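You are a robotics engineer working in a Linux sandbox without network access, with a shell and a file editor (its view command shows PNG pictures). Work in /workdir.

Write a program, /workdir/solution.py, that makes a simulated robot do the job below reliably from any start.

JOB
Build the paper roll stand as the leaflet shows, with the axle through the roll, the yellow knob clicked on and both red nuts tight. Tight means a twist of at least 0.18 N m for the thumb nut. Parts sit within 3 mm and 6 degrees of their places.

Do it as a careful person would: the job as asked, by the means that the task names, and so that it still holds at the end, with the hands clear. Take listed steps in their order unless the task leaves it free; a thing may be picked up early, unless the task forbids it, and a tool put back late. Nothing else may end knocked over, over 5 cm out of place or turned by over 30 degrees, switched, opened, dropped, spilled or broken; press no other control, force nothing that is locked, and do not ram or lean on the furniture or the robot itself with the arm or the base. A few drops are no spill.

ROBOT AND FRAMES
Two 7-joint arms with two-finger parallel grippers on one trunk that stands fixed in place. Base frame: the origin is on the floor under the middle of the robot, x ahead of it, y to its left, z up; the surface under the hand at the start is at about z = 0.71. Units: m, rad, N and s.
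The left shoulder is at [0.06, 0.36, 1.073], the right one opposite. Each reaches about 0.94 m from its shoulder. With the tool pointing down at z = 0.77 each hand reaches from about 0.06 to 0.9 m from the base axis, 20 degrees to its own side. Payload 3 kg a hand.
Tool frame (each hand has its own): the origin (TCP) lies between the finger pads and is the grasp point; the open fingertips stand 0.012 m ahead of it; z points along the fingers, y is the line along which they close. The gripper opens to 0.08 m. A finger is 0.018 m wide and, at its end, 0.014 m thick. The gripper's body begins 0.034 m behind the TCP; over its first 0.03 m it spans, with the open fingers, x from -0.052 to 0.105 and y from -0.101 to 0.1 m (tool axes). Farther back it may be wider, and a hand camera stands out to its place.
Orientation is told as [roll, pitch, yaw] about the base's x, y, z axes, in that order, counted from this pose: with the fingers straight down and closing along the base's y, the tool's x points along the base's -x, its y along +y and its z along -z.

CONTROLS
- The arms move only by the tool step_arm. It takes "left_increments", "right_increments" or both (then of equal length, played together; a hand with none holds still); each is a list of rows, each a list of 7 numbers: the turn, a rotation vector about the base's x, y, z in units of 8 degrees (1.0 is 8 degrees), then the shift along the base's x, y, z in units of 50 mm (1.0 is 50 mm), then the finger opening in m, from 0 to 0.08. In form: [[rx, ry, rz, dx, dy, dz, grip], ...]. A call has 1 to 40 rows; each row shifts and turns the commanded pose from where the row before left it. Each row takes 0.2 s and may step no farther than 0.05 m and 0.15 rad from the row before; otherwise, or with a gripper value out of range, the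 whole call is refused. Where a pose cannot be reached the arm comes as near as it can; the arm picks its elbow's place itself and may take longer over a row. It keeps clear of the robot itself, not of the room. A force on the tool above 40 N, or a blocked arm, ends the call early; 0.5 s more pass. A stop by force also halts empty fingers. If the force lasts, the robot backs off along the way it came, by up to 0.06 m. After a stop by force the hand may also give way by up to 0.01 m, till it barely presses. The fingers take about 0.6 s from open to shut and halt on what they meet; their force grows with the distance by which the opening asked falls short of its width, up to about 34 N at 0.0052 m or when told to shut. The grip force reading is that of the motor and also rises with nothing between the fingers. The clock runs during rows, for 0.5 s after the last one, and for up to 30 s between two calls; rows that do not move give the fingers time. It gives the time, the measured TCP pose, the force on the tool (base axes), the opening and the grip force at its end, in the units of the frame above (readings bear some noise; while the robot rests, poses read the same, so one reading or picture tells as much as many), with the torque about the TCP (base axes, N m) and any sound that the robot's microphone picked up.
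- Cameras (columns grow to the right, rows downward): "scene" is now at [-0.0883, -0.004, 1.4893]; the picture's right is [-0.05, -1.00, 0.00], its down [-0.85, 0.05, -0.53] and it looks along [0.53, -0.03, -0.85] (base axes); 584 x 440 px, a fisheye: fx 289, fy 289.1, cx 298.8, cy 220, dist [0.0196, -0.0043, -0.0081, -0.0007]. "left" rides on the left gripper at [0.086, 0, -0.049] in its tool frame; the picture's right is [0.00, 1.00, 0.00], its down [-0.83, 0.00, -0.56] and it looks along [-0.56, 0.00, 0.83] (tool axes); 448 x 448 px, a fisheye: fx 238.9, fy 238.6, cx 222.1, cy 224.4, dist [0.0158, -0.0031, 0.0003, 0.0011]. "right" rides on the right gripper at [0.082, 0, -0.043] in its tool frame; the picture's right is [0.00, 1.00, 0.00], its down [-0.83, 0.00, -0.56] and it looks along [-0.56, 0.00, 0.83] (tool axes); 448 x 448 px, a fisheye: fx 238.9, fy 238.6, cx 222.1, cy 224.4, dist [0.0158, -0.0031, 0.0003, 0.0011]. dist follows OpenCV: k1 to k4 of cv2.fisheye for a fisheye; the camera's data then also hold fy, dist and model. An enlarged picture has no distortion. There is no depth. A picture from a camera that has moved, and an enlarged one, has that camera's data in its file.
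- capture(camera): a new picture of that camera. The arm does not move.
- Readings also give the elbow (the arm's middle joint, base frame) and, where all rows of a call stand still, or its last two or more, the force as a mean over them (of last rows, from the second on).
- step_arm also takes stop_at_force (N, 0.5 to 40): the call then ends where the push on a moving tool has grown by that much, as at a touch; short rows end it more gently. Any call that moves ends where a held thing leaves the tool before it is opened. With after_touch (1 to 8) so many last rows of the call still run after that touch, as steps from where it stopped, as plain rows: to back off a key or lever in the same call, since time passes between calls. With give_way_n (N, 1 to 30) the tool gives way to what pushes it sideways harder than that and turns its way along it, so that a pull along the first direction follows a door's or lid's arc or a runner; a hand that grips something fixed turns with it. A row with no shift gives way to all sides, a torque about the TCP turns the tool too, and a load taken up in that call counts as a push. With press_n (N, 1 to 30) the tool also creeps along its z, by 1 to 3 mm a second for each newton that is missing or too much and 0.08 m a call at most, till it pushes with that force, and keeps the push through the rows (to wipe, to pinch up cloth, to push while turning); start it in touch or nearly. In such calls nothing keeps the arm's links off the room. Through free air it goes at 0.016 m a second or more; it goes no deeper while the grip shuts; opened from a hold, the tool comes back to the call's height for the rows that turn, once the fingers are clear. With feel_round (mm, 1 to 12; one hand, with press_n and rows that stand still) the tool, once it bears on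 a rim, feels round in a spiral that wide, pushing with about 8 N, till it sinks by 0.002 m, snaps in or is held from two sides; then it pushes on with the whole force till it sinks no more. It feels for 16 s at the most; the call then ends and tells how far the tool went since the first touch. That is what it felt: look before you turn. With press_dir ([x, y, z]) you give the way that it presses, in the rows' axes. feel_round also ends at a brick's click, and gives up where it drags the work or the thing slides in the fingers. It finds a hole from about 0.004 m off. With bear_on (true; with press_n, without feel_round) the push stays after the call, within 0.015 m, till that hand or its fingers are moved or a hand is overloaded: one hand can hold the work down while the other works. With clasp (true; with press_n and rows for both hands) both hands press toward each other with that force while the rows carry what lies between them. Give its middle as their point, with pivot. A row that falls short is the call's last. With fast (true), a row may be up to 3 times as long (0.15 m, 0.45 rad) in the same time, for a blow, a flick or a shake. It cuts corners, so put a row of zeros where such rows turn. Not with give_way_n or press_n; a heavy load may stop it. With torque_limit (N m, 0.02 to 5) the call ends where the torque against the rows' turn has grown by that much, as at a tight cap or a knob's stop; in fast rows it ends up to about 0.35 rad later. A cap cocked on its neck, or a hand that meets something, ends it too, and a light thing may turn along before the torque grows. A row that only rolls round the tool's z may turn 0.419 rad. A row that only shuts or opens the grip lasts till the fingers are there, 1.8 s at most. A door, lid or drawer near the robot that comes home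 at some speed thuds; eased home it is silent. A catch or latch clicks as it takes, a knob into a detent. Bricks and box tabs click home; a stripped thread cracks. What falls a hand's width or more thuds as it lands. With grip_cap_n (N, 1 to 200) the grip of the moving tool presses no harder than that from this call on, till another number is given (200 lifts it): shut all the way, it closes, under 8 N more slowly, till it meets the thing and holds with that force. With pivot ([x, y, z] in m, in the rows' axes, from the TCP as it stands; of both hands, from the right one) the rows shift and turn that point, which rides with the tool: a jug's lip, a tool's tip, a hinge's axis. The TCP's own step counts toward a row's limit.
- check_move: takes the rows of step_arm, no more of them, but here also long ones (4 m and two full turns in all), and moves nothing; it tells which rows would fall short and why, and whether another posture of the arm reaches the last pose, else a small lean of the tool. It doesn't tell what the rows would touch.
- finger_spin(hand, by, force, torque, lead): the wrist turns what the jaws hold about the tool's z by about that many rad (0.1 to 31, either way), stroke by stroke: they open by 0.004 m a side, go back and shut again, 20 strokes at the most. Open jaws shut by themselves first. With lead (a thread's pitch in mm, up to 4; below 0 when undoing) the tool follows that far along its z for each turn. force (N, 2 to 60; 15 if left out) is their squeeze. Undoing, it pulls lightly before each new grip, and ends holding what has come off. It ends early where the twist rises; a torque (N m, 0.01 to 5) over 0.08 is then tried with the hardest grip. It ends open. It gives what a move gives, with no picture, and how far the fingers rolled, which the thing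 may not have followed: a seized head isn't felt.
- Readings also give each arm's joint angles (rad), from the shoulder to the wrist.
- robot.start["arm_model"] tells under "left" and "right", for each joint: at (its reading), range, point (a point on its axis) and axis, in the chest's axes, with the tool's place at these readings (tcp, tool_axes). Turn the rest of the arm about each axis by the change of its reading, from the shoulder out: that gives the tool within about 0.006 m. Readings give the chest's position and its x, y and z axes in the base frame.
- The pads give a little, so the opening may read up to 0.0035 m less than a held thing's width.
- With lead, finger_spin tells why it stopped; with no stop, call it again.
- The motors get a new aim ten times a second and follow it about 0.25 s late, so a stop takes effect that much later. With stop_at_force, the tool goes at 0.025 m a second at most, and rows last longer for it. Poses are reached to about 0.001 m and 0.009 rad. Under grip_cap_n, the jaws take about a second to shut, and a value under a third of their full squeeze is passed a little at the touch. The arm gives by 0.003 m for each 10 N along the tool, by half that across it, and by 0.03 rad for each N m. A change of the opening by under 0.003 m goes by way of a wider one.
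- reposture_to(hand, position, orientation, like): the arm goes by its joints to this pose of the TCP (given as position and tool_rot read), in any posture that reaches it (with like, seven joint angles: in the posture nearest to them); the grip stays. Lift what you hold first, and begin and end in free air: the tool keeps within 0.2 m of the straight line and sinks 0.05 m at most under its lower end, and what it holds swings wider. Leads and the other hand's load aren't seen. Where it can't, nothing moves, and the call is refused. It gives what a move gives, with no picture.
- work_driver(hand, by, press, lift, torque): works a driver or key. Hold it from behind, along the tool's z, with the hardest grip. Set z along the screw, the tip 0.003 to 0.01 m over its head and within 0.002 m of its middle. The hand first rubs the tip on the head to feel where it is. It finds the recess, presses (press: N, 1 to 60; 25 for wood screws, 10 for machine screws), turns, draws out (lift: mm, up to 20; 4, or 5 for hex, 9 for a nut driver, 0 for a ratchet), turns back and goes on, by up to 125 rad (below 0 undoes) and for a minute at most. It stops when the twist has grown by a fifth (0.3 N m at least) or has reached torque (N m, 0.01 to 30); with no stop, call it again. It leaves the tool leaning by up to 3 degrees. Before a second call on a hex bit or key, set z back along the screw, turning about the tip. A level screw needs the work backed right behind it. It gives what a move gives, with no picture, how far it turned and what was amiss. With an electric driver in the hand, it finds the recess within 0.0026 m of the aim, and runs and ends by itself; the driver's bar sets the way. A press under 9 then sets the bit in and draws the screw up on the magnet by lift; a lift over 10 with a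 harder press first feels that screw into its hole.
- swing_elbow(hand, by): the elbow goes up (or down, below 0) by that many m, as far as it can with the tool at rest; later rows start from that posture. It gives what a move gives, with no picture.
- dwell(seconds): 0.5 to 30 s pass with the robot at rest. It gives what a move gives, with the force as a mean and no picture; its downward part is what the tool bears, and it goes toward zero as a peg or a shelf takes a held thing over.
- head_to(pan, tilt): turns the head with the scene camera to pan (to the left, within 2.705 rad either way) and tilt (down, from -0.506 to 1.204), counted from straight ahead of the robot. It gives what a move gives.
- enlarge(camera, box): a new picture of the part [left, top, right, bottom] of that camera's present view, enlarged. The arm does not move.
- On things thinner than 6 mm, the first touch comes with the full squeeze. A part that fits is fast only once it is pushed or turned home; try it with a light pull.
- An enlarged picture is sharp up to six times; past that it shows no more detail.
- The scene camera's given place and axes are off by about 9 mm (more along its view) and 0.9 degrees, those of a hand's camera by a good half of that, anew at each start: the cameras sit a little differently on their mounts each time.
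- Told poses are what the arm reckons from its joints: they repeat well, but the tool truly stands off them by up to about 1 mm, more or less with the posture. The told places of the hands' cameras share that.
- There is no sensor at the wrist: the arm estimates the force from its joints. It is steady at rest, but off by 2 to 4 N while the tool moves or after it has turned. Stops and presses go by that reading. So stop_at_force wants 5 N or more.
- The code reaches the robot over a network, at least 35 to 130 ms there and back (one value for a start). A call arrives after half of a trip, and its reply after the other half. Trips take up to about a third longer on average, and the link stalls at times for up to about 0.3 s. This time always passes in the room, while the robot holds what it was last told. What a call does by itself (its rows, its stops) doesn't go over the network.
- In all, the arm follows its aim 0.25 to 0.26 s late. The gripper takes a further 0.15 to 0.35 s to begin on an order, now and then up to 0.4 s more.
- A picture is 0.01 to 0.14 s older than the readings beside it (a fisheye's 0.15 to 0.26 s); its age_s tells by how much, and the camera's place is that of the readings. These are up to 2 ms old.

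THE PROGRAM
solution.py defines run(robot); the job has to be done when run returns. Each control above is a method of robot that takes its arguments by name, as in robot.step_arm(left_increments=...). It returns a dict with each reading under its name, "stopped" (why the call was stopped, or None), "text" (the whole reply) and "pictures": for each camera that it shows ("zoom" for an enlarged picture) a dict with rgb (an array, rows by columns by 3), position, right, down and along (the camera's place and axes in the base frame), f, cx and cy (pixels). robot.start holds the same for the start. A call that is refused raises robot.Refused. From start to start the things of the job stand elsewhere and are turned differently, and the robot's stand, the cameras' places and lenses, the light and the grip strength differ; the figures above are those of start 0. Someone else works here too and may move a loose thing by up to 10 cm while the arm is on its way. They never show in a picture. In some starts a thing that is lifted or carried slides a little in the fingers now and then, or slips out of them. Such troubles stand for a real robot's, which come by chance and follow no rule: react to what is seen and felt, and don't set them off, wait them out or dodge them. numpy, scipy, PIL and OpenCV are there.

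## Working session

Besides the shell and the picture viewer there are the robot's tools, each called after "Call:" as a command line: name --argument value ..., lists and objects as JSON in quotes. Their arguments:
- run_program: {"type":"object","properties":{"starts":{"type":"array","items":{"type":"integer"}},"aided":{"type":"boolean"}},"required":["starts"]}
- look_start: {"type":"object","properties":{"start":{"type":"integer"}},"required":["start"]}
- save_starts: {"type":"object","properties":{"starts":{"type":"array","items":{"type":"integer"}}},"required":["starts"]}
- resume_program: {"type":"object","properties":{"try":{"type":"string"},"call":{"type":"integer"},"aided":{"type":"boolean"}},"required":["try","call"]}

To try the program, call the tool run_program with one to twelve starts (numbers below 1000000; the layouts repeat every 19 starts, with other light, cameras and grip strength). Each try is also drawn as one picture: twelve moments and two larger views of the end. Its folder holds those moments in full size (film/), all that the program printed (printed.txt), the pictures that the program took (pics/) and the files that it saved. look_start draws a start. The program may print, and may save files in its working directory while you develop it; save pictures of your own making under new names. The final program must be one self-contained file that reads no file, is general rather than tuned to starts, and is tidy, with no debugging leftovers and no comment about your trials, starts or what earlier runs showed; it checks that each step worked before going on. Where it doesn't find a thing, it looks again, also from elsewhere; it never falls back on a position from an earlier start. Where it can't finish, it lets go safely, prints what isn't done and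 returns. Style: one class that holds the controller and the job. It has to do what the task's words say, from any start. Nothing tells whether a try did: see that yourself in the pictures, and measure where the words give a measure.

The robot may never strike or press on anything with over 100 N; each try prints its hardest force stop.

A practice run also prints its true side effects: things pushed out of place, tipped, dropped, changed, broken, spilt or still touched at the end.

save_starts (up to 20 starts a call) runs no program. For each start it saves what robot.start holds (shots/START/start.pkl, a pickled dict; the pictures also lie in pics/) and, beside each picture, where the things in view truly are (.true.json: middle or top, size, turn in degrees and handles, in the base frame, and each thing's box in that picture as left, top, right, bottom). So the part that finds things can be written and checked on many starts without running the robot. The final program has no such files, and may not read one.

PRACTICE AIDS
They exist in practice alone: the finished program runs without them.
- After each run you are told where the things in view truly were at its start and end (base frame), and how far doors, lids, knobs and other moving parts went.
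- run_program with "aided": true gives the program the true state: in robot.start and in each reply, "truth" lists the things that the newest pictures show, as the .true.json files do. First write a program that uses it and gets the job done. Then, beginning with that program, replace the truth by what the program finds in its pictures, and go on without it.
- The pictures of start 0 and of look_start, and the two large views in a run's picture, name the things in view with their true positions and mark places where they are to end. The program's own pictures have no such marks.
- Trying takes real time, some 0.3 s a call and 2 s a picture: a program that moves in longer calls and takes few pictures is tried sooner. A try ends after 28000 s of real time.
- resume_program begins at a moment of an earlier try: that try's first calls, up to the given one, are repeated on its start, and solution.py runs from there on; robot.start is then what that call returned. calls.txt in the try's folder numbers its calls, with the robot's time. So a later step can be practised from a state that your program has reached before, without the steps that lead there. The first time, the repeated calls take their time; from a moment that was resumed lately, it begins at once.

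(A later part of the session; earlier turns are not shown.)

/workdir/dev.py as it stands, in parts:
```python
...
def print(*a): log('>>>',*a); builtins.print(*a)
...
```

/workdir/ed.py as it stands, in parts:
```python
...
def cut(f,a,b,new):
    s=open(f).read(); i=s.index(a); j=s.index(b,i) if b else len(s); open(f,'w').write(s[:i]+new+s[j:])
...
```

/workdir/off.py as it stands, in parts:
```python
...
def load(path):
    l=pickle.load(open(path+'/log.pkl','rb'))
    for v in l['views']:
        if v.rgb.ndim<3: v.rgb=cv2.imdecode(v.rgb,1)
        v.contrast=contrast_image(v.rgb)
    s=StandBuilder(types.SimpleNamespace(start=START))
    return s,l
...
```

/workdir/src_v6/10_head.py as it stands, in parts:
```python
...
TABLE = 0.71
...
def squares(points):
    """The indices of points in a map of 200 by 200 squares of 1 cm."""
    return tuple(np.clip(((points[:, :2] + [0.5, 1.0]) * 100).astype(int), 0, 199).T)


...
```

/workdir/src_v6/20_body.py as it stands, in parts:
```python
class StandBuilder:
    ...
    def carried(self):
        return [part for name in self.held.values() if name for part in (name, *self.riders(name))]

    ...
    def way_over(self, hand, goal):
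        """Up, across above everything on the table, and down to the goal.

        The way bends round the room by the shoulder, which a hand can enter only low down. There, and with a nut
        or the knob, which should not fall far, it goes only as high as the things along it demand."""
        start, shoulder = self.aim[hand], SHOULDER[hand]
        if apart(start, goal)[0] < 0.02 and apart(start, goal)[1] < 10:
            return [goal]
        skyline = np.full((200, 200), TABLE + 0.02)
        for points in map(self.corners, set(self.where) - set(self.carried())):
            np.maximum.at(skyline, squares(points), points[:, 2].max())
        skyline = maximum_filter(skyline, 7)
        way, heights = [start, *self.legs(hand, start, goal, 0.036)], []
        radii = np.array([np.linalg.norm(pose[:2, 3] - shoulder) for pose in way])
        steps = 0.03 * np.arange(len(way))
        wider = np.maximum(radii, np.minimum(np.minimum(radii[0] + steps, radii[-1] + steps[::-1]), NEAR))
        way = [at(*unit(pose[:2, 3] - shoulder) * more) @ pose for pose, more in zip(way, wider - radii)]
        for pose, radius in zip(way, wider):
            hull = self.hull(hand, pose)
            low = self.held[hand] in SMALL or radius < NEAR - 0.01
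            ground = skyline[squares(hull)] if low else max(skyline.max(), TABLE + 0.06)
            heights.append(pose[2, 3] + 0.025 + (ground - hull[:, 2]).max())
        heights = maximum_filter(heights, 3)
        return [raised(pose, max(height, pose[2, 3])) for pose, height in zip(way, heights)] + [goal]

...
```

```bash
cd /workdir && sed -n 388,398p runs/049_start41/calls.txt; tail -22 runs/049_start41/calls.txt; wc -l runs/049_start41/calls.txt; python3 - <<'E'
import pickle,numpy as np
for n in ('T4','T5','T8'):
    d=pickle.load(open(f'runs/049_start41/mark_{n}.pkl','rb')); r=d['reading']
    print(n,d['calls'],r['left_position'],r['left_joint angles'],r['right_joint angles'])
st=pickle.load(open('shots/0/start.pkl','rb')); print(st['arm_model']['right']['range']); print(st['arm_model']['right']['point']); print(st['arm_model']['right']['axis'])
E
```

```text
388 633.0 s step_arm
389 633.1 s enlarge
390 633.8 s step_arm
391 636.0 s step_arm
392 637.8 s step_arm
393 638.4 s check_move
394 647.2 s step_arm
395 650.3 s step_arm
396 651.7 s step_arm
397 652.1 s check_move
398 657.3 s step_arm
443 763.1 s check_move
444 765.4 s step_arm
445 767.9 s reposture_to
446 771.9 s reposture_to
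447 772.4 s check_move
448 774.8 s step_arm
449 777.4 s reposture_to
450 781.4 s reposture_to
451 782.6 s check_move
452 783.1 s check_move
453 787.5 s step_arm
454 787.8 s check_move
455 792.3 s step_arm
456 794.7 s reposture_to
457 795.0 s check_move
458 799.5 s step_arm
459 802.9 s step_arm
460 805.4 s step_arm
461 807.0 s step_arm
462 807.3 s check_move
463 812.1 s step_arm
464 814.4 s reposture_to
464 runs/049_start41/calls.txt
T4 402 [0.3567, 0.5627, 1.061] [-0.298, -0.421, -0.279, 2.475, -0.099, 1.337, 0.098] [-2.578, -0.005, 1.977, 2.197, 0.009, 1.204, -0.003]
T5 416 [0.3567, 0.5627, 1.0608] [-0.298, -0.421, -0.279, 2.477, -0.099, 1.337, 0.098] [-2.45, -0.003, 1.848, 2.199, 0.003, 1.203, -0.003]
T8 458 [0.3566, 0.5628, 1.061] [-0.298, -0.421, -0.279, 2.475, -0.099, 1.337, 0.098] [-2.445, -0.009, 1.843, 2.196, 0.009, 1.204, -0.005]
[[-2.86234, 2.86234], [-1.72788, 1.72788], [-2.86234, 2.86234], [0.10472, 3.03687], [-2.86234, 2.86234], [-0.57596, 3.12414], [-3.64774, 2.07694]]
[[0.06, -0.36, 0.0], [0.06, -0.36, 0.0], [0.0462, -0.3643, 0.3157], [0.1209, -0.3295, 0.3194], [0.4125, -0.1952, 0.0932], [0.4125, -0.1952, 0.0932], [0.4927, -0.1585, -0.0137]]
[[0.0, 0.0, 1.0], [-0.2993, 0.9542, 0.0], [-0.0438, -0.0137, 0.9989], [-0.4222, 0.9065, -0.006], [0.6167, 0.2824, -0.7348], [-0.4166, 0.9091, -0.0003], [0.0015, 0.0003, -1.0]]
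```

```bash
cd /workdir && for f in runs/0{26,28,36,49}_*/log.txt; do grep -h -A3 ">>> Trouble" $f | grep -h "Trouble\|^recover {" | paste - - | sed "s#^#$(basename $(dirname $f)) #" | cut -c1-170; done | grep -v "no way there" | awk '{k=$0; c[k]++; if(c[k]==1) o[++n]=k} END{for(i=1;i<=n;i++) print c[o[i]], o[i]}' | grep "^. 036\|^. 049\|slipped"; python3 - <<'E'
import json,glob
names=set()
for f in glob.glob('/workdir/shots/*/pics/*.true.json'):
    d=json.load(open(f))
    d=d if isinstance(d,list) else d.get('things',d)
    for t in d: names.add(t['name'] if isinstance(t,dict) else t)
print(names)
E
```

```text
1 026_start2 >>> Trouble: a part slipped out of the fingers.	recover {'left': None, 'right': 'fork2'} set()
1 026_start2 >>> Trouble: a part slipped out of the fingers.	recover {'left': 'ledge', 'right': None} set()
2 026_start4 >>> Trouble: a part slipped out of the fingers.	recover {'left': None, 'right': 'fork2'} set()
1 026_start4 >>> Trouble: a part slipped out of the fingers.	recover {'left': 'fork2', 'right': None} set()
1 028_start5 >>> Trouble: a part slipped out of the fingers.	recover {'left': None, 'right': 'fork2'} set()
6 036_start19 >>> Trouble: the left hand did not arrive (it fell short).	recover {'left': 'bar', 'right': None} set()
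1 036_start19 >>> Trouble: the left hand did not arrive (it fell short).	
1 036_start20 >>> Trouble: the nut1 is not where it was.	recover {'left': None, 'right': None} {'nut1'}
1 036_start22 >>> Trouble: the knob is not where it was.	recover {'left': None, 'right': 'knob'} {'knob'}
1 036_start22 >>> Trouble: the ledge does not go down over the prongs.	recover {'left': 'ledge', 'right': None} set()
1 036_start24 >>> Trouble: the roll is not where it was.	recover {'left': 'axle', 'right': None} {'roll'}
1 036_start24 >>> Trouble: a part slipped out of the fingers.	recover {'left': 'ledge', 'right': None} set()
1 036_start24 >>> Trouble: the nut2 is not where it was.	recover {'left': None, 'right': None} {'nut2'}
1 036_start25 >>> Trouble: a part slipped out of the fingers.	recover {'left': None, 'right': 'fork1'} set()
1 036_start25 >>> Trouble: the fork1 is not where it was.	recover {'left': None, 'right': None} {'fork1'}
1 036_start28 >>> Trouble: a part slipped out of the fingers.	recover {'left': 'ledge', 'right': None} set()
1 036_start28 >>> Trouble: the board is not where it was.	recover {'left': 'bar', 'right': None} {'board'}
1 036_start28 >>> Trouble: the nut1 does not get tight.	recover {'left': None, 'right': None} set()
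1 036_start31 >>> Trouble: a part slipped out of the fingers.	recover {'left': None, 'right': 'fork1'} set()
3 036_start31 >>> Trouble: the fingers did not close on the bar as they should.	recover {'left': None, 'right': None} {'bar'}
1 036_start35 >>> Trouble: the knob is not where it was.	recover {'left': None, 'right': None} {'knob'}
1 049_start38 >>> Trouble: the ledge does not go down over the prongs.	recover {'left': 'ledge', 'right': None} set()
1 049_start41 >>> Trouble: a part slipped out of the fingers.	recover {'left': 'fork1', 'right': None} set()
1 049_start41 >>> Trouble: a part slipped out of the fingers.	recover {'left': 'fork1', 'right': None} {'board'}
1 049_start41 >>> Trouble: the knob is not where it was.	recover {'left': None, 'right': None} {'knob'}
1 049_start42 >>> Trouble: the nut1 does not go over its stud.	recover {'left': None, 'right': 'nut1'} set()
1 049_start53 >>> Trouble: a part slipped out of the fingers.	recover {'left': None, 'right': 'nut2'} set()
5 049_start53 >>> Trouble: the nut2 is not to be seen.	recover {'left': None, 'right': None} {'nut2'}
1 049_start53 >>> Trouble: the nut2 is not to be seen.	
{'pen ledge', 'roll stand board', 'roll stand leaflet', 'pine green marker cap', 'large black parts tray', 'salmon marker cap', 'emerald green marker cap', 'rose pink marker cap', 'yellow marker cap', 'forked side piece', 'lilac marker cap', 'thumb nut', 'drawing paper roll', 'small black parts tray', 'emerald green marker', 'paper clamp bar', 'axle knob', 'wooden axle', 'mint green marker cap', 'turquoise marker cap'}
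```

```bash
cd /workdir && sed -n '/begin mount_ledge/,/== 8 call/p' runs/049_start38/log.txt | cut -c1-330; echo; sed -n '/begin mount_nut (.nut1/,/wrench/p' runs/049_start42/log.txt | cut -c1-330 | head -50
```

```text
== begin mount_ledge ()
 meas 89-89 #279 ledge 0.83 [-0.5 -0.2  0.3] [ 0.  0. -0.]
 meas 90-90 #282 ledge 0.79 [0.1 0.2 0.1] [-0.  -0.   0.1]
 #284 t=456 step_arm {'stop_at_force': 9} l [553.8 416.4 736.3] F[-0.9 -0.1  1. ] T[ 0.12 -0.31  0.09] o68.8 
 meas 91-93 #293 ledge 0.75/0.76/0.75 [ 0.3 -0.1  0.4] [ 0.2 -0.4  0.2] | board 0.83/0.83 [ 0.1  0.2 -0.1] [0.  0.1 0.1]
 meas 94-96 #296 ledge 0.75/0.75/0.75 [ 0.1 -0.1  0.2] [ 0.6  0.  -0.1] | fork1 0.68/0.69/0.70 [-0.3 -0.9  0.1] [-0.1  0.7 -0.3] | fork2 0.85/0.85 [-0.1 -1.  -0. ] [-0.6 -0.4 -0.7]
 meas 97-99 #299 ledge 0.75/0.75/0.74 [-0.1 -0.1  0. ] [ 0.1 -0.1  0.1] | fork1 0.70/0.71/0.71 [-0.1  0.   0.1] [ 0.   0.1 -0. ] | fork2 0.86/0.85 [-0. -0. -0.] [-0.1  0.1 -0. ]
  lined [ 0.47  0.22 -0.24  0.08  0.2  -0.61]
 #300 t=477 step_arm {'stop_at_force': 6} l [494.8  26.7 832.1] F[-0.3  0.3  0.8] T[-0.01  0.06  0.1 ] o57.8 stopped in row 9 (left hand): the force on the tool changed by as much as was asked; the commanded pose now lies on the row's line, as far along as the tool got
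!! ['mount_ledge:1510']
>>> Trouble: the ledge does not go down over the prongs.
== T1 call 300 t=477
recover {'left': 'ledge', 'right': None} set()
 #301 t=479 dwell {'seconds': 2} 
 #302 t=480 step_arm {'stop_at_force': 15} l [493.3  27.7 843.1] F[-0.4  0.1 -0.4] T[-0.18 -0.19 -0.07] o57.8 
recovered {'left': 'ledge', 'right': None}
 meas 100-102 #314 ledge 0.75/0.75/0.75 [0.7 0.  0.8] [-0.6 -2.7 -0. ] | board 0.85/0.85 [ 0.3 -0.4 -0.1] [ 0.  -0.  -0.1]
 meas 103-105 #317 ledge 0.76/0.76/0.76 [-0.1  0.   0.5] [ 0.8 -0.1  0.1] | fork1 0.69/0.72/0.72 [-0.3 -1.  -0.1] [ 0.2  0.1 -0.3] | fork2 0.85/0.84 [-0.2 -1.2 -0.1] [-0.5  0.3 -0.7]
 meas 106-108 #320 ledge 0.77/0.76/0.76 [-0.1  0.1 -0. ] [ 0.1  0.  -0. ] | fork1 0.74/0.74 [-0.1  0.1  0. ] [0.  0.  0.1] | fork2 0.83/0.82 [ 0.  -0.1 -0. ] [-0.1  0.  -0.1]
  lined [-0.52  0.31 -0.77  0.58  0.37  0.47]
 #321 t=505 step_arm {'stop_at_force': 6} l [494.5  25.8 827.3] F[-2.4  0.6  3.4] T[-0.2  -0.05 -0.12] o57.8 
 meas 109-109 #325 ledge 0.84 [0.3 1.9 0.3] [ 0.1 -0.2 -0. ] | board 0.85 [ 0.   0.  -0.1] [-0. -0. -0.]
  seat ledge [0.2 1.8 0.4] [ 0.1 -0.2  0. ]
== 8 call 325 t=509

== begin mount_nut ('nut1', 'right')
 #377 t=564 reposture_to {'hand': 'left'} l [ 357.5  563.1 1059.6] F[ 0.8 -2.1 -0.2] T[ 0.    0.09 -0.13] o31.6[-0.6  -0.4  -0.    2.48 -0.    1.33  0.  ] 
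 #379 check: right hand (row 10: joint 4 at its end (1 is at the shoulder); short by 0.013 m and 0.035 rad; another posture of the arm reaches the last pose)
 #380 check: right hand (row 12: joint 4 at its end (1 is at the shoulder); short by 0.012 m and 0.035 rad; another posture of the arm reaches the last pose)
 #381 check: right hand (row 8: joint 4 at its end (1 is at the shoulder); short by 0.017 m and 0.035 rad; another posture of the arm reaches the last pose)
 #382 check: right hand (row 14: joint 4 at its end (1 is at the shoulder); short by 0.011 m and 0.035 rad; another posture of the arm reaches the last pose)
 #383 check: right hand (row 8: joint 4 at its end (1 is at the shoulder); short by 0.017 m and 0.017 rad; another posture of the arm reaches the last pose)
 #384 check: right hand (row 16: joint 4 at its end (1 is at the shoulder); short by 0.011 m and 0.035 rad; another posture of the arm reaches the last pose)
 #385 check: right hand (row 8: joint 4 at its end (1 is at the shoulder); short by 0.017 m and 0.0 rad; another posture of the arm reaches the last pose)
 #386 check: right hand (row 19: joint 4 at its end (1 is at the shoulder); short by 0.011 m and 0.035 rad; another posture of the arm reaches the last pose)
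 #387 check: right hand (row 8: joint 4 at its end (1 is at the shoulder); short by 0.017 m and 0.017 rad; another posture of the arm reaches the last pose)
 #388 check: right hand (row 21: joint 4 at its end (1 is at the shoulder); short by 0.011 m and 0.035 rad; another posture of the arm reaches the last pose)
 #389 check: right hand (row 8: joint 4 at its end (1 is at the shoulder); short by 0.017 m and 0.035 rad; another posture of the arm reaches the last pose)
 #390 check: right hand (row 10: joint 4 at its end (1 is at the shoulder); short by 0.013 m and 0.035 rad; another posture of the arm reaches the last pose)
 #391 check: right hand (row 12: joint 4 at its end (1 is at the shoulder); short by 0.012 m and 0.035 rad; another posture of the arm reaches the last pose)
 #392 check: right hand (row 14: joint 4 at its end (1 is at the shoulder); short by 0.011 m and 0.035 rad; another posture of the arm reaches the last pose)
 #393 check: right hand (row 16: joint 4 at its end (1 is at the shoulder); short by 0.011 m and 0.035 rad; another posture of the arm reaches the last pose)
 #394 check: right hand (row 19: joint 4 at its end (1 is at the shoulder); short by 0.011 m and 0.035 rad; another posture of the arm reaches the last pose)
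 #395 check: right hand (row 21: joint 4 at its end (1 is at the shoulder); short by 0.011 m and 0.035 rad; another posture of the arm reaches the last pose)
 #396 check: right hand (row 23: joint 4, 7 at its end (1 is at the shoulder); short by 0.015 m and 0.052 rad; another posture of the arm reaches the last pose)
 #397 check: right hand (row 25: joint 4, 7 at its end (1 is at the shoulder); short by 0.032 m and 0.122 rad; another posture of the arm reaches the last pose)
 #398 check: right hand (row 26: joint 4, 7 at its end (1 is at the shoulder); short by 0.017 m and 0.07 rad; another posture of the arm reaches the last pose)
 #399 check: right hand (row 10: joint 4 at its end (1 is at the shoulder); short by 0.019 m and 0.052 rad; another posture of the arm reaches the last pose)
 #400 check: right hand (row 12: joint 4 at its end (1 is at the shoulder); short by 0.018 m and 0.052 rad; another posture of the arm reaches the last pose)
 #401 check: right hand (row 8: joint 4 at its end (1 is at the shoulder); short by 0.022 m and 0.052 rad; another posture of the arm reaches the last pose)
 #402 check: right hand (row 14: joint 4 at its end (1 is at the shoulder); short by 0.016 m and 0.052 rad; another posture of the arm reaches the last pose)
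 #403 check: right hand (row 8: joint 4 at its end (1 is at the shoulder); short by 0.022 m and 0.035 rad; another posture of the arm reaches the last pose)
 #404 check: right hand (row 16: joint 4 at its end (1 is at the shoulder); short by 0.016 m and 0.052 rad; another posture of the arm reaches the last pose)
 #405 check: right hand (row 8: joint 4 at its end (1 is at the shoulder); short by 0.023 m and 0.017 rad; another posture of the arm reaches the last pose)
 #406 check: right hand (row 19: joint 4 at its end (1 is at the shoulder); short by 0.016 m and 0.052 rad; another posture of the arm reaches the last pose)
 #407 check: right hand (row 8: joint 4 at its end (1 is at the shoulder); short by 0.022 m and 0.035 rad; another posture of the arm reaches the last pose)
 #408 check: right hand (row 21: joint 4 at its end (1 is at the shoulder); short by 0.015 m and 0.052 rad; another posture of the arm reaches the last pose)
 #409 check: right hand (row 8: joint 4 at its end (1 is at the shoulder); short by 0.023 m and 0.052 rad; another posture of the arm reaches the last pose)
 #410 check: right hand (row 10: joint 4 at its end (1 is at the shoulder); short by 0.02 m and 0.052 rad; another posture of the arm reaches the last pose)
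 #411 check: right hand (row 12: joint 4 at its end (1 is at the shoulder); short by 0.018 m and 0.052 rad; another posture of the arm reaches the last pose)
 #412 check: right hand (row 14: joint 4 at its end (1 is at the shoulder); short by 0.016 m and 0.052 rad; another posture of the arm reaches the last pose)
 #413 check: right hand (row 16: joint 4 at its end (1 is at the shoulder); short by 0.016 m and 0.052 rad; another posture of the arm reaches the last pose)
 #414 check: right hand (row 19: joint 4 at its end (1 is at the shoulder); short by 0.016 m and 0.052 rad; another posture of the arm reaches the last pose)
 #415 check: right hand (row 21: joint 4 at its end (1 is at the shoulder); short by 0.015 m and 0.052 rad; another posture of the arm reaches the last pose)
 #416 check: right hand (row 23: joint 4, 7 at its end (1 is at the shoulder); short by 0.016 m and 0.052 rad; another posture of the arm reaches the last pose)
 #417 check: right hand (row 24: joint 4, 7 at its end (1 is at the shoulder); short by 0.003 m and 0.017 rad; another posture of the arm reaches the last pose)
 #418 check: right hand (row 26: joint 4, 7 at its end (1 is at the shoulder); short by 0.018 m and 0.07 rad; another posture of the arm reaches the last pose)
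 #421 check: right hand (row 17: joint 4 at its end (1 is at the shoulder); short by 0.005 m and 0.0 rad; another posture of the arm reaches the last pose)
 #422 check: right hand (row 17: joint 4 at its end (1 is at the shoulder); short by 0.005 m and 0.0 rad; another posture of the arm reaches the last pose)
 #423 check: right hand (row 17: joint 4 at its end (1 is at the shoulder); short by 0.005 m and 0.0 rad; another posture of the arm reaches the last pose)
 #424 check: right hand (row 17: joint 4 at its end (1 is at the shoulder); short by 0.005 m and 0.0 rad; another posture of the arm reaches the last pose)
 #425 check: right hand (row 17: joint 4 at its end (1 is at the shoulder); short by 0.005 m and 0.017 rad; another posture of the arm reaches the last pose)
 #426 check: right hand (row 17: joint 4 at its end (1 is at the shoulder); short by 0.005 m and 0.0 rad; another posture of the arm reaches the last pose)
 #427 check: right hand (row 19: joint 4 at its end (1 is at the shoulder); short by 0.022 m and 0.052 rad; another posture of the arm reaches the last pose)
 #428 check: right hand (row 17: joint 4 at its end (1 is at the shoulder); short by 0.005 m and 0.0 rad; another posture of the arm reaches the last pose)
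```

```bash
cd /workdir && python3 - <<'E'
import json,glob
for n in range(19):
    seen={}
    for f in glob.glob(f'/workdir/shots/{n}/pics/*.true.json'):
        d=json.load(open(f)); d=d if isinstance(d,list) else d.get('things',d)
        for t in d:
            if 'marker' in t['name']: seen[t['name']]=t
    print(n,[(k[:14],[round(x,2) for x in (v.get('middle') or v.get('top'))],v.get('size')) for k,v in seen.items()][:3])
E
sed -n '/begin mount_nut (.nut1/,/wrench/p' runs/049_start42/log.txt | grep -v "check:" | cut -c1-300 | head -50
```

```text
== begin mount_nut ('nut1', 'right')
 #377 t=564 reposture_to {'hand': 'left'} l [ 357.5  563.1 1059.6] F[ 0.8 -2.1 -0.2] T[ 0.    0.09 -0.13] o31.6[-0.6  -0.4  -0.    2.48 -0.    1.33  0.  ] 
 meas 121-121 #472 nut1 0.86 [-1.2  0.4  0.7] [0.4 0.1 0. ]
 meas 122-122 #474 nut1 0.85 [ 0.  -0.2  0.2] [ 0.  -0.2  0. ]
 #476 t=598 step_arm {'stop_at_force': 9} r [ 265.  -272.   726.9] F[-0.4  1.4  1.3] T[0.03 0.04 0.16] o37.8 
 #482 t=609 step_arm {'stop_at_force': 6} r [ 365.4 -273.2  731.3] F[-1.3  1.7  0.9] T[-0.08  0.    0.1 ] o25.4 stopped in row 14 (right hand): the force on the tool changed by as much as was asked; the commanded pose now lies on the row's line, as far along as the tool got
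 examine nut1 views 92 True [ 368.2 -273.5  716.5] [-0.1 -0.   0.1] 0.89 0.89 0.77 0.46 0.43 0.47 0.46 0.30 0.44 0.33 0.54 0.56 0.38 0.50 0.43
 fit 123 #492 v[92, 93] nut1 0.89 [ 0.  0. -0.] [-0.  0.  0.] [0.88, 0.89]
 meas 124-124 #497 nut1 0.88 [0.1 0.3 1.1] [ 0. -0. -0.]
 meas 125-125 #499 nut1 0.89 [-0.4 -0.3  0.3] [ 0. -0. -0.]
 #501 t=638 step_arm {'stop_at_force': 9} r [ 367.7 -274.3  737.1] F[-0.1  0.2  2.2] T[ 0.03 -0.03  0.05] o38.4 
 #507 t=652 reposture_to {'hand': 'right'} r [ 357.1 -563.6 1059.7] F[ 1.4 -2.4 -0.4] T[ 0.32 -0.2   0.2 ] o25.1[-0.6  -0.4   0.    2.48  0.    1.33 -0.01] 
 meas 126-126 #510 board 0.84 [ 0.5  1.7 -0.2] [-0.   0.1 -0.2]
 meas 127-129 #512 nut1 0.89/0.89/0.89 [-0.3 -0.1 -1.6] [-0.1  0.1  0. ] | board 0.87/0.87 [-0.5  0.2  0.1] [ 0.  -0.1 -0. ]
 meas 130-132 #514 nut1 0.89/0.89/0.89 [-0.2 -0.  -0.3] [-0. -0.  0.] | board 0.86/0.86 [ 0.1 -0.1 -0.1] [-0.  0.  0.]
 meas 133-135 #516 nut1 0.89/0.89/0.89 [0.1 0.3 0.2] [ 0. -0. -0.] | board 0.86/0.86 [-0.2 -0.   0. ] [-0.  0.  0.]
  lined [-0.05 -0.37 -0.42]
 #517 t=666 step_arm {'stop_at_force': 9} r [ 401.  -101.3  778.3] F[ 0.6 -0.3  1.2] T[-0.03  0.15  0.05] o24.8 
 #518 t=669 step_arm {'press_n': 5} r [ 401.1 -101.5  776. ] F[-0.4 -0.5  4.1] T[-0.12  0.04  0.04] o24.8 
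 #519 t=672 step_arm {'press_n': 4} r [ 400.1 -102.2  772.9] F[-0.7  0.   2.8] T[-0.03 -0.09  0.13] o24.8 
 #523 t=681 step_arm {'press_n': 5} r [ 402.8 -100.6  776.1] F[-0.8 -0.4  4.1] T[-0.09 -0.02 -0.1 ] o24.8 
 #524 t=683 step_arm {'press_n': 4} r [ 403.4 -102.7  776.3] F[ 0.3 -3.   3.6] T[ 0.28  0.18 -0.01] o24.8 
 #525 t=688 step_arm {'press_n': 6, 'feel_round': 3} r [ 399.9 -102.4  770. ] F[-1.1 -1.2  3.1] T[ 0.16 -0.11  0.17] o24.8 the right tool went since the first touch: [-0.0036, 0.0004, -0.006] stopped in row 6 (right hand): it sank and bears again, or is held from two sides; the commanded pose is now
!! ['mount_nut:1653', 'start_nut:1584']
>>> Trouble: the nut1 does not go over its stud.
== T1 call 525 t=688
recover {'left': None, 'right': 'nut1'} set()
 #526 t=691 dwell {'seconds': 2} 
 #527 t=700 step_arm {'stop_at_force': 15} r [ 399.9 -102.8  786.2] F[ 0.3 -0.1 -0.9] T[-0.15  0.14 -0.31] o25.1 
 #528 t=702 step_arm {'stop_at_force': 15} r [ 400.2 -102.5  787.8] F[-1.9  0.7  1.1] T[-0.17 -0.19  0.07] o25.1 
recovered {'left': None, 'right': 'nut1'}
 meas 136-136 #533 board 0.83 [0.4 0.3 0. ] [-0.   0.   0.1]
 meas 137-139 #535 nut1 0.89/0.89/0.89 [ 2.  -0.6 -2.3] [-0.2  0.2  0. ] | board 0.86/0.86 [-0.2  0.1  0.1] [ 0. -0.  0.]
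 meas 140-142 #537 nut1 0.90/0.90/0.90 [0.5 0.4 0.4] [-0.  -0.1 -0. ] | board 0.86/0.86 [-0.2  0.1 -0.1] [-0.  0.  0.]
  lined [ 0.17 -0.25 -0.31]
 #538 t=714 step_arm {'stop_at_force': 9} r [ 400.9 -101.9  778.8] F[-0.4 -0.6  0.9] T[-0.16 -0.08  0.17] o25.1 
 #539 t=716 step_arm {'press_n': 5} r [ 401.3 -101.6  776.1] F[-0.5 -1.5  5.1] T[-0.12 -0.03  0.22] o25.1 
 #540 t=718 step_arm {'press_n': 4} r [ 400.8 -102.7  770.1] F[-0.8 -3.8  0.5] T[0.01 0.05 0.13] o25.1 
 meas 143-143 #543 nut1 0.88 [ 0.2 -1.2 -0.5] [ 0.1 -0.  -0. ] | board 0.89 [ 1.   1.1 -0.1] [0.1 0.  0. ]
 #545 t=739 step_arm {'grip_cap_n': 10} r [ 402.1 -102.   758.9] F[ 0.5 -1.4  1.4] T[ 0.01 -0.01  0.11] o36.3 
 #546 t=754 step_arm {'grip_cap_n': 10} r [ 402.1 -101.8  758.6] F[ 0.7 -0.9  0.7] T[-0.05  0.08  0.22] o36.3 
 meas 144-144 #547 nut1 0.89 [-1.7  0.1 -1.7] [-0.1 -0.1  0. ] | board 0.88 [-0.8 -1.   0.2] [-0.1  0.  -0.2]
 #549 t=771 step_arm {'grip_cap_n': 10} r [ 401.4 -100.7  757.3] F[ 0.6 -1.4  0. ] T[-0.04 -0.08  0.03] o36.3 
 #550 t=785 step_arm {'grip_cap_n': 10} r [ 400.4 -100.5  757.2] F[ 1.5 -0.4  0.1] T[-0.06  0.18  0.  ] o36.0 
 meas 145-145 #551 nut1 0.89 [-1.1  0.1 -1.6] [-0.  -0.1  0. ] | board 0.88 [-0.7 -0.5  0. ] [ 0.   0.  -0.2]
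 #553 t=802 step_arm {'grip_cap_n': 10} r [400.  -99.9 756.6] F[ 1.1 -0.7  1. ] T[-0.05  0.05  0.08] o35.7 
 #554 t=818 step_arm {'grip_cap_n': 10} r [400.1 -99.9 756.2] F[ 0.1 -1.2  0.4] T[-0.01 -0.09  0.  ] o35.7 
 meas 146-146 #555 nut1 0.88 [-1.2 -0.1 -1.4] [-0. -0.  0.] | board 0.88 [-0.6 -0.4  0. ] [ 0.   0.  -0.2]
 #557 t=834 step_arm {'grip_cap_n': 10} r [399.5 -99.3 756.6] F[1.8 0.1 0.6] T[-0.15  0.11 -0.11] o36.3 
  wrench 12.1 [25.4 25.4 25.4 25.4 25.4 25.4 25.4 25.4 25.4 25.4 25.4 25.4 36.3] [-0.06  0.05  0.05 -0.07  0.06  0.1  -0.01  0.11  0.04  0.07  0.15  0.19  0.12] 0.0 FalseTraceback (most recent call last):
  File "<stdin>", line 8, in <module>
TypeError: 'NoneType' object is not iterable
```

```bash
cd /workdir && python3 - <<'E'
import json,glob
for n in range(19):
    seen={}
    for f in glob.glob(f'/workdir/shots/{n}/pics/*.true.json'):
        d=json.load(open(f)); d=d if isinstance(d,list) else d.get('things',d)
        for t in d:
            if 'marker' in t['name']: seen[t['name']]=t
    if seen: print(n,str(list(seen.values()))[:330])
E
```

```text
0 [{'name': 'pine green marker cap', 'centre': [0.737, -0.291, 0.826], 'size': [0.012, 0.013, 0.03], 'yaw': -74.0, 'tilt': 21, 'foot_top_z': [0.81, 0.843], 'box': [-12, 226, -2, 236]}, {'name': 'emerald green marker cap', 'centre': [0.683, -0.147, 0.716], 'size': [0.012, 0.013, 0.03], 'yaw': -77.0, 'tilt': 90, 'foot_top_z': [0.71,
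1 [{'name': 'pine green marker cap', 'centre': [0.837, -0.191, 0.826], 'size': [0.012, 0.013, 0.03], 'yaw': -74.0, 'tilt': 21, 'foot_top_z': [0.81, 0.843], 'box': [43, 308, 53, 322]}, {'name': 'salmon marker cap', 'centre': [0.849, -0.18, 0.829], 'size': [0.012, 0.013, 0.03], 'yaw': -101.0, 'tilt': 16, 'foot_top_z': [0.813, 0.845]
2 [{'name': 'pine green marker cap', 'centre': [0.887, -0.24, 0.826], 'size': [0.012, 0.013, 0.03], 'yaw': -74.0, 'tilt': 21, 'foot_top_z': [0.81, 0.843], 'box': [15, 316, 27, 331]}, {'name': 'lilac marker cap', 'centre': [0.885, -0.281, 0.82], 'size': [0.012, 0.013, 0.03], 'yaw': 26.0, 'tilt': 29, 'foot_top_z': [0.804, 0.836], 'b
3 [{'name': 'pine green marker cap', 'centre': [0.737, -0.191, 0.826], 'size': [0.012, 0.013, 0.03], 'yaw': -74.0, 'tilt': 21, 'foot_top_z': [0.81, 0.843], 'box': [-41, 292, -30, 308]}, {'name': 'emerald green marker cap', 'centre': [0.683, -0.047, 0.716], 'size': [0.012, 0.013, 0.03], 'yaw': -77.0, 'tilt': 90, 'foot_top_z': [0.71
4 [{'name': 'pine green marker cap', 'centre': [0.737, -0.29, 0.826], 'size': [0.012, 0.013, 0.03], 'yaw': -74.0, 'tilt': 21, 'foot_top_z': [0.81, 0.843], 'box': [-27, 272, -14, 289]}, {'name': 'salmon marker cap', 'centre': [0.749, -0.28, 0.829], 'size': [0.012, 0.013, 0.03], 'yaw': -101.0, 'tilt': 16, 'foot_top_z': [0.813, 0.845
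5 [{'name': 'pine green marker cap', 'centre': [0.787, -0.39, 0.826], 'size': [0.012, 0.013, 0.03], 'yaw': -74.0, 'tilt': 21, 'foot_top_z': [0.81, 0.843], 'box': [-39, 236, -31, 247]}, {'name': 'salmon marker cap', 'centre': [0.799, -0.38, 0.829], 'size': [0.012, 0.013, 0.03], 'yaw': -101.0, 'tilt': 16, 'foot_top_z': [0.813, 0.845
6 [{'name': 'pine green marker cap', 'centre': [0.787, -0.241, 0.826], 'size': [0.012, 0.013, 0.03], 'yaw': -74.0, 'tilt': 21, 'foot_top_z': [0.81, 0.843], 'box': [-49, 271, -37, 287]}, {'name': 'salmon marker cap', 'centre': [0.799, -0.23, 0.829], 'size': [0.012, 0.013, 0.03], 'yaw': -101.0, 'tilt': 16, 'foot_top_z': [0.813, 0.84
7 [{'name': 'pine green marker cap', 'centre': [0.787, -0.24, 0.826], 'size': [0.012, 0.013, 0.03], 'yaw': -74.0, 'tilt': 21, 'foot_top_z': [0.81, 0.843], 'box': [13, 291, 24, 305]}, {'name': 'salmon marker cap', 'centre': [0.799, -0.23, 0.829], 'size': [0.012, 0.013, 0.03], 'yaw': -101.0, 'tilt': 16, 'foot_top_z': [0.813, 0.845],
8 [{'name': 'pine green marker cap', 'centre': [0.787, -0.34, 0.826], 'size': [0.012, 0.013, 0.03], 'yaw': -74.0, 'tilt': 21, 'foot_top_z': [0.81, 0.843], 'box': [-29, 272, -18, 287]}, {'name': 'salmon marker cap', 'centre': [0.799, -0.33, 0.829], 'size': [0.012, 0.013, 0.03], 'yaw': -101.0, 'tilt': 16, 'foot_top_z': [0.813, 0.845
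9 [{'name': 'pine green marker cap', 'centre': [0.787, -0.34, 0.826], 'size': [0.012, 0.013, 0.03], 'yaw': -74.0, 'tilt': 21, 'foot_top_z': [0.81, 0.843], 'box': [-34, 263, -23, 276]}, {'name': 'salmon marker cap', 'centre': [0.799, -0.33, 0.829], 'size': [0.012, 0.013, 0.03], 'yaw': -101.0, 'tilt': 16, 'foot_top_z': [0.813, 0.845
10 [{'name': 'pine green marker cap', 'centre': [0.837, -0.34, 0.826], 'size': [0.012, 0.013, 0.03], 'yaw': -74.0, 'tilt': 21, 'foot_top_z': [0.81, 0.843], 'box': [-34, 272, -23, 287]}, {'name': 'lilac marker cap', 'centre': [0.835, -0.381, 0.82], 'size': [0.012, 0.013, 0.03], 'yaw': 26.0, 'tilt': 29, 'foot_top_z': [0.804, 0.836], 
11 [{'name': 'pine green marker cap', 'centre': [0.987, -0.34, 0.826], 'size': [0.012, 0.013, 0.03], 'yaw': -74.0, 'tilt': 21, 'foot_top_z': [0.81, 0.843], 'box': [-1, 311, 10, 325]}]
12 [{'name': 'emerald green marker cap', 'centre': [0.883, -0.147, 0.716], 'size': [0.012, 0.013, 0.03], 'yaw': -77.0, 'tilt': 90, 'foot_top_z': [0.71, 0.722], 'box': [61, 237, 72, 244]}, {'name': 'emerald green marker', 'centre': [0.895, -0.2, 0.716], 'size': [0.012, 0.013, 0.128], 'yaw': -79.0, 'tilt': 90, 'foot_top_z': [0.71, 0.
13 [{'name': 'pine green marker cap', 'centre': [0.737, -0.34, 0.826], 'size': [0.012, 0.013, 0.03], 'yaw': -74.0, 'tilt': 21, 'foot_top_z': [0.81, 0.843], 'box': [-11, 271, -1, 285]}, {'name': 'salmon marker cap', 'centre': [0.749, -0.33, 0.829], 'size': [0.012, 0.013, 0.03], 'yaw': -101.0, 'tilt': 16, 'foot_top_z': [0.813, 0.845]
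15 [{'name': 'pine green marker cap', 'centre': [0.887, -0.24, 0.826], 'size': [0.012, 0.013, 0.03], 'yaw': -74.0, 'tilt': 21, 'foot_top_z': [0.81, 0.843], 'box': [35, 335, 46, 350]}, {'name': 'lilac marker cap', 'centre': [0.885, -0.281, 0.82], 'size': [0.012, 0.013, 0.03], 'yaw': 26.0, 'tilt': 29, 'foot_top_z': [0.804, 0.836], 'b
16 [{'name': 'pine green marker cap', 'centre': [0.837, -0.34, 0.826], 'size': [0.012, 0.013, 0.03], 'yaw': -74.0, 'tilt': 21, 'foot_top_z': [0.81, 0.843], 'box': [-7, 303, 5, 318]}, {'name': 'salmon marker cap', 'centre': [0.849, -0.33, 0.829], 'size': [0.012, 0.013, 0.03], 'yaw': -101.0, 'tilt': 16, 'foot_top_z': [0.813, 0.845], 
17 [{'name': 'pine green marker cap', 'centre': [0.887, -0.341, 0.826], 'size': [0.012, 0.013, 0.03], 'yaw': -74.0, 'tilt': 21, 'foot_top_z': [0.81, 0.843], 'box': [5, 294, 15, 307]}, {'name': 'salmon marker cap', 'centre': [0.899, -0.33, 0.829], 'size': [0.012, 0.013, 0.03], 'yaw': -101.0, 'tilt': 16, 'foot_top_z': [0.813, 0.845],
18 [{'name': 'pine green marker cap', 'centre': [0.737, -0.341, 0.826], 'size': [0.012, 0.013, 0.03], 'yaw': -74.0, 'tilt': 21, 'foot_top_z': [0.81, 0.843], 'box': [-25, 253, -15, 265]}, {'name': 'salmon marker cap', 'centre': [0.749, -0.33, 0.829], 'size': [0.012, 0.013, 0.03], 'yaw': -101.0, 'tilt': 16, 'foot_top_z': [0.813, 0.84
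```

```bash
cd /workdir && cat ed.py && python3 - <<'E'
from ed import *
cut(B,'        skyline = np.full((200, 200), TABLE + 0.02)','        way, heights = [start','''        skyline = np.full((200, 200), TABLE + 0.01)
        for points in map(self.corners, set(self.where) - set(self.carried())):
            patch = cv2.convexHull(np.column_stack(squares(points)[::-1]).astype(np.int32))
            skyline = np.maximum(skyline, cv2.fillConvexPoly(np.zeros_like(skyline), patch, points[:, 2].max()))
        skyline = maximum_filter(skyline, 7)
''')
E
grep -n "skyline" src/20_body.py; cat t_pry2.py; cat t_pry3.py
```

```text
def sub(f,a,b,n=1):
    s=open(f).read(); assert s.count(a)>=1,(f,a); assert n!=1 or s.count(a)==1,(f,a,s.count(a)); open(f,'w').write(s.replace(a,b))
def cut(f,a,b,new):
    s=open(f).read(); i=s.index(a); j=s.index(b,i) if b else len(s); open(f,'w').write(s[:i]+new+s[j:])
H,B,F,J=['/workdir/src/'+x for x in('10_head.py','20_body.py','30_find.py','40_job.py')]
151:        skyline = np.full((200, 200), TABLE + 0.01)
154:            skyline = np.maximum(skyline, cv2.fillConvexPoly(np.zeros_like(skyline), patch, points[:, 2].max()))
155:        skyline = maximum_filter(skyline, 7)
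164:            ground = skyline[squares(hull)] if low else max(skyline.max(), TABLE + 0.06)
def main(s):
    h='right'
    def st(tag):
        r=s.reading; p=s.robot.capture(camera=h)
        log(tag,round(s.tool(h)[2,3]*1000,1),'F',np.array(r[h+'_contact_force']),'T',np.array(r[h+'_wrist_torque']),'o',s.opening(h),'L',np.array(r['left_contact_force']),*[(round(t['centre'][1]*1000),round(t['centre'][2]*1000),t['tilt'],t['yaw']) for t in p.get('truth',[]) if 'knob' in t['name'] or 'small' in t['name']])
    K=s.where['knob'][:3,3]+[0,0,.004]; grip=s.aim[h]; s.held[h]=None
    s.press('left',28,2,bear_on=True,press_dir=[0,-.1,-1]); st('pressed')
    for i in range(14):
        sign=(1,-1)[i%2]
        def P(z,ang): return at(z=z)@at(*K)@turn('x',ang*sign)@at(*-K)@grip
        s.play({h:[P(-.001,0),P(-.001,0),0.0,grip,P(.004,0),P(.006,4),P(.008,8),P(.009,11),P(.010,13),P(.010,13)]}); st(f'rock {sign}')
        s.play({h:[0.036,P(.01,6),P(.006,0),grip]})
def main(s):
    h='right'
    def st(tag):
        r=s.reading; p=s.robot.capture(camera=h)
        log(tag,round(s.tool(h)[2,3]*1000,1),'F',np.array(r[h+'_contact_force']),'T',np.array(r[h+'_wrist_torque']),'o',s.opening(h),r.get('heard'),*[(round(t['centre'][1]*1000),round(t['centre'][2]*1000),t['tilt'],t['yaw']) for t in p.get('truth',[]) if 'knob' in t['name'] or 'small' in t['name']])
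    K=s.where['knob'][:3,3]; base=at(z=0.002)@s.aim[h]
    for ang in (0,6,12,16,20,24,28,24,18,12,6,0,-6,-12,-16,-20,-24,-18,-12,-6,0,6,12,18,24,18,12,6,0):
        g=at(*K)@turn('x',ang)@at(*-K)@base
        ok=s.play({h:[g]*3}); st(f'tilt {ang}')
        if not ok: break
```

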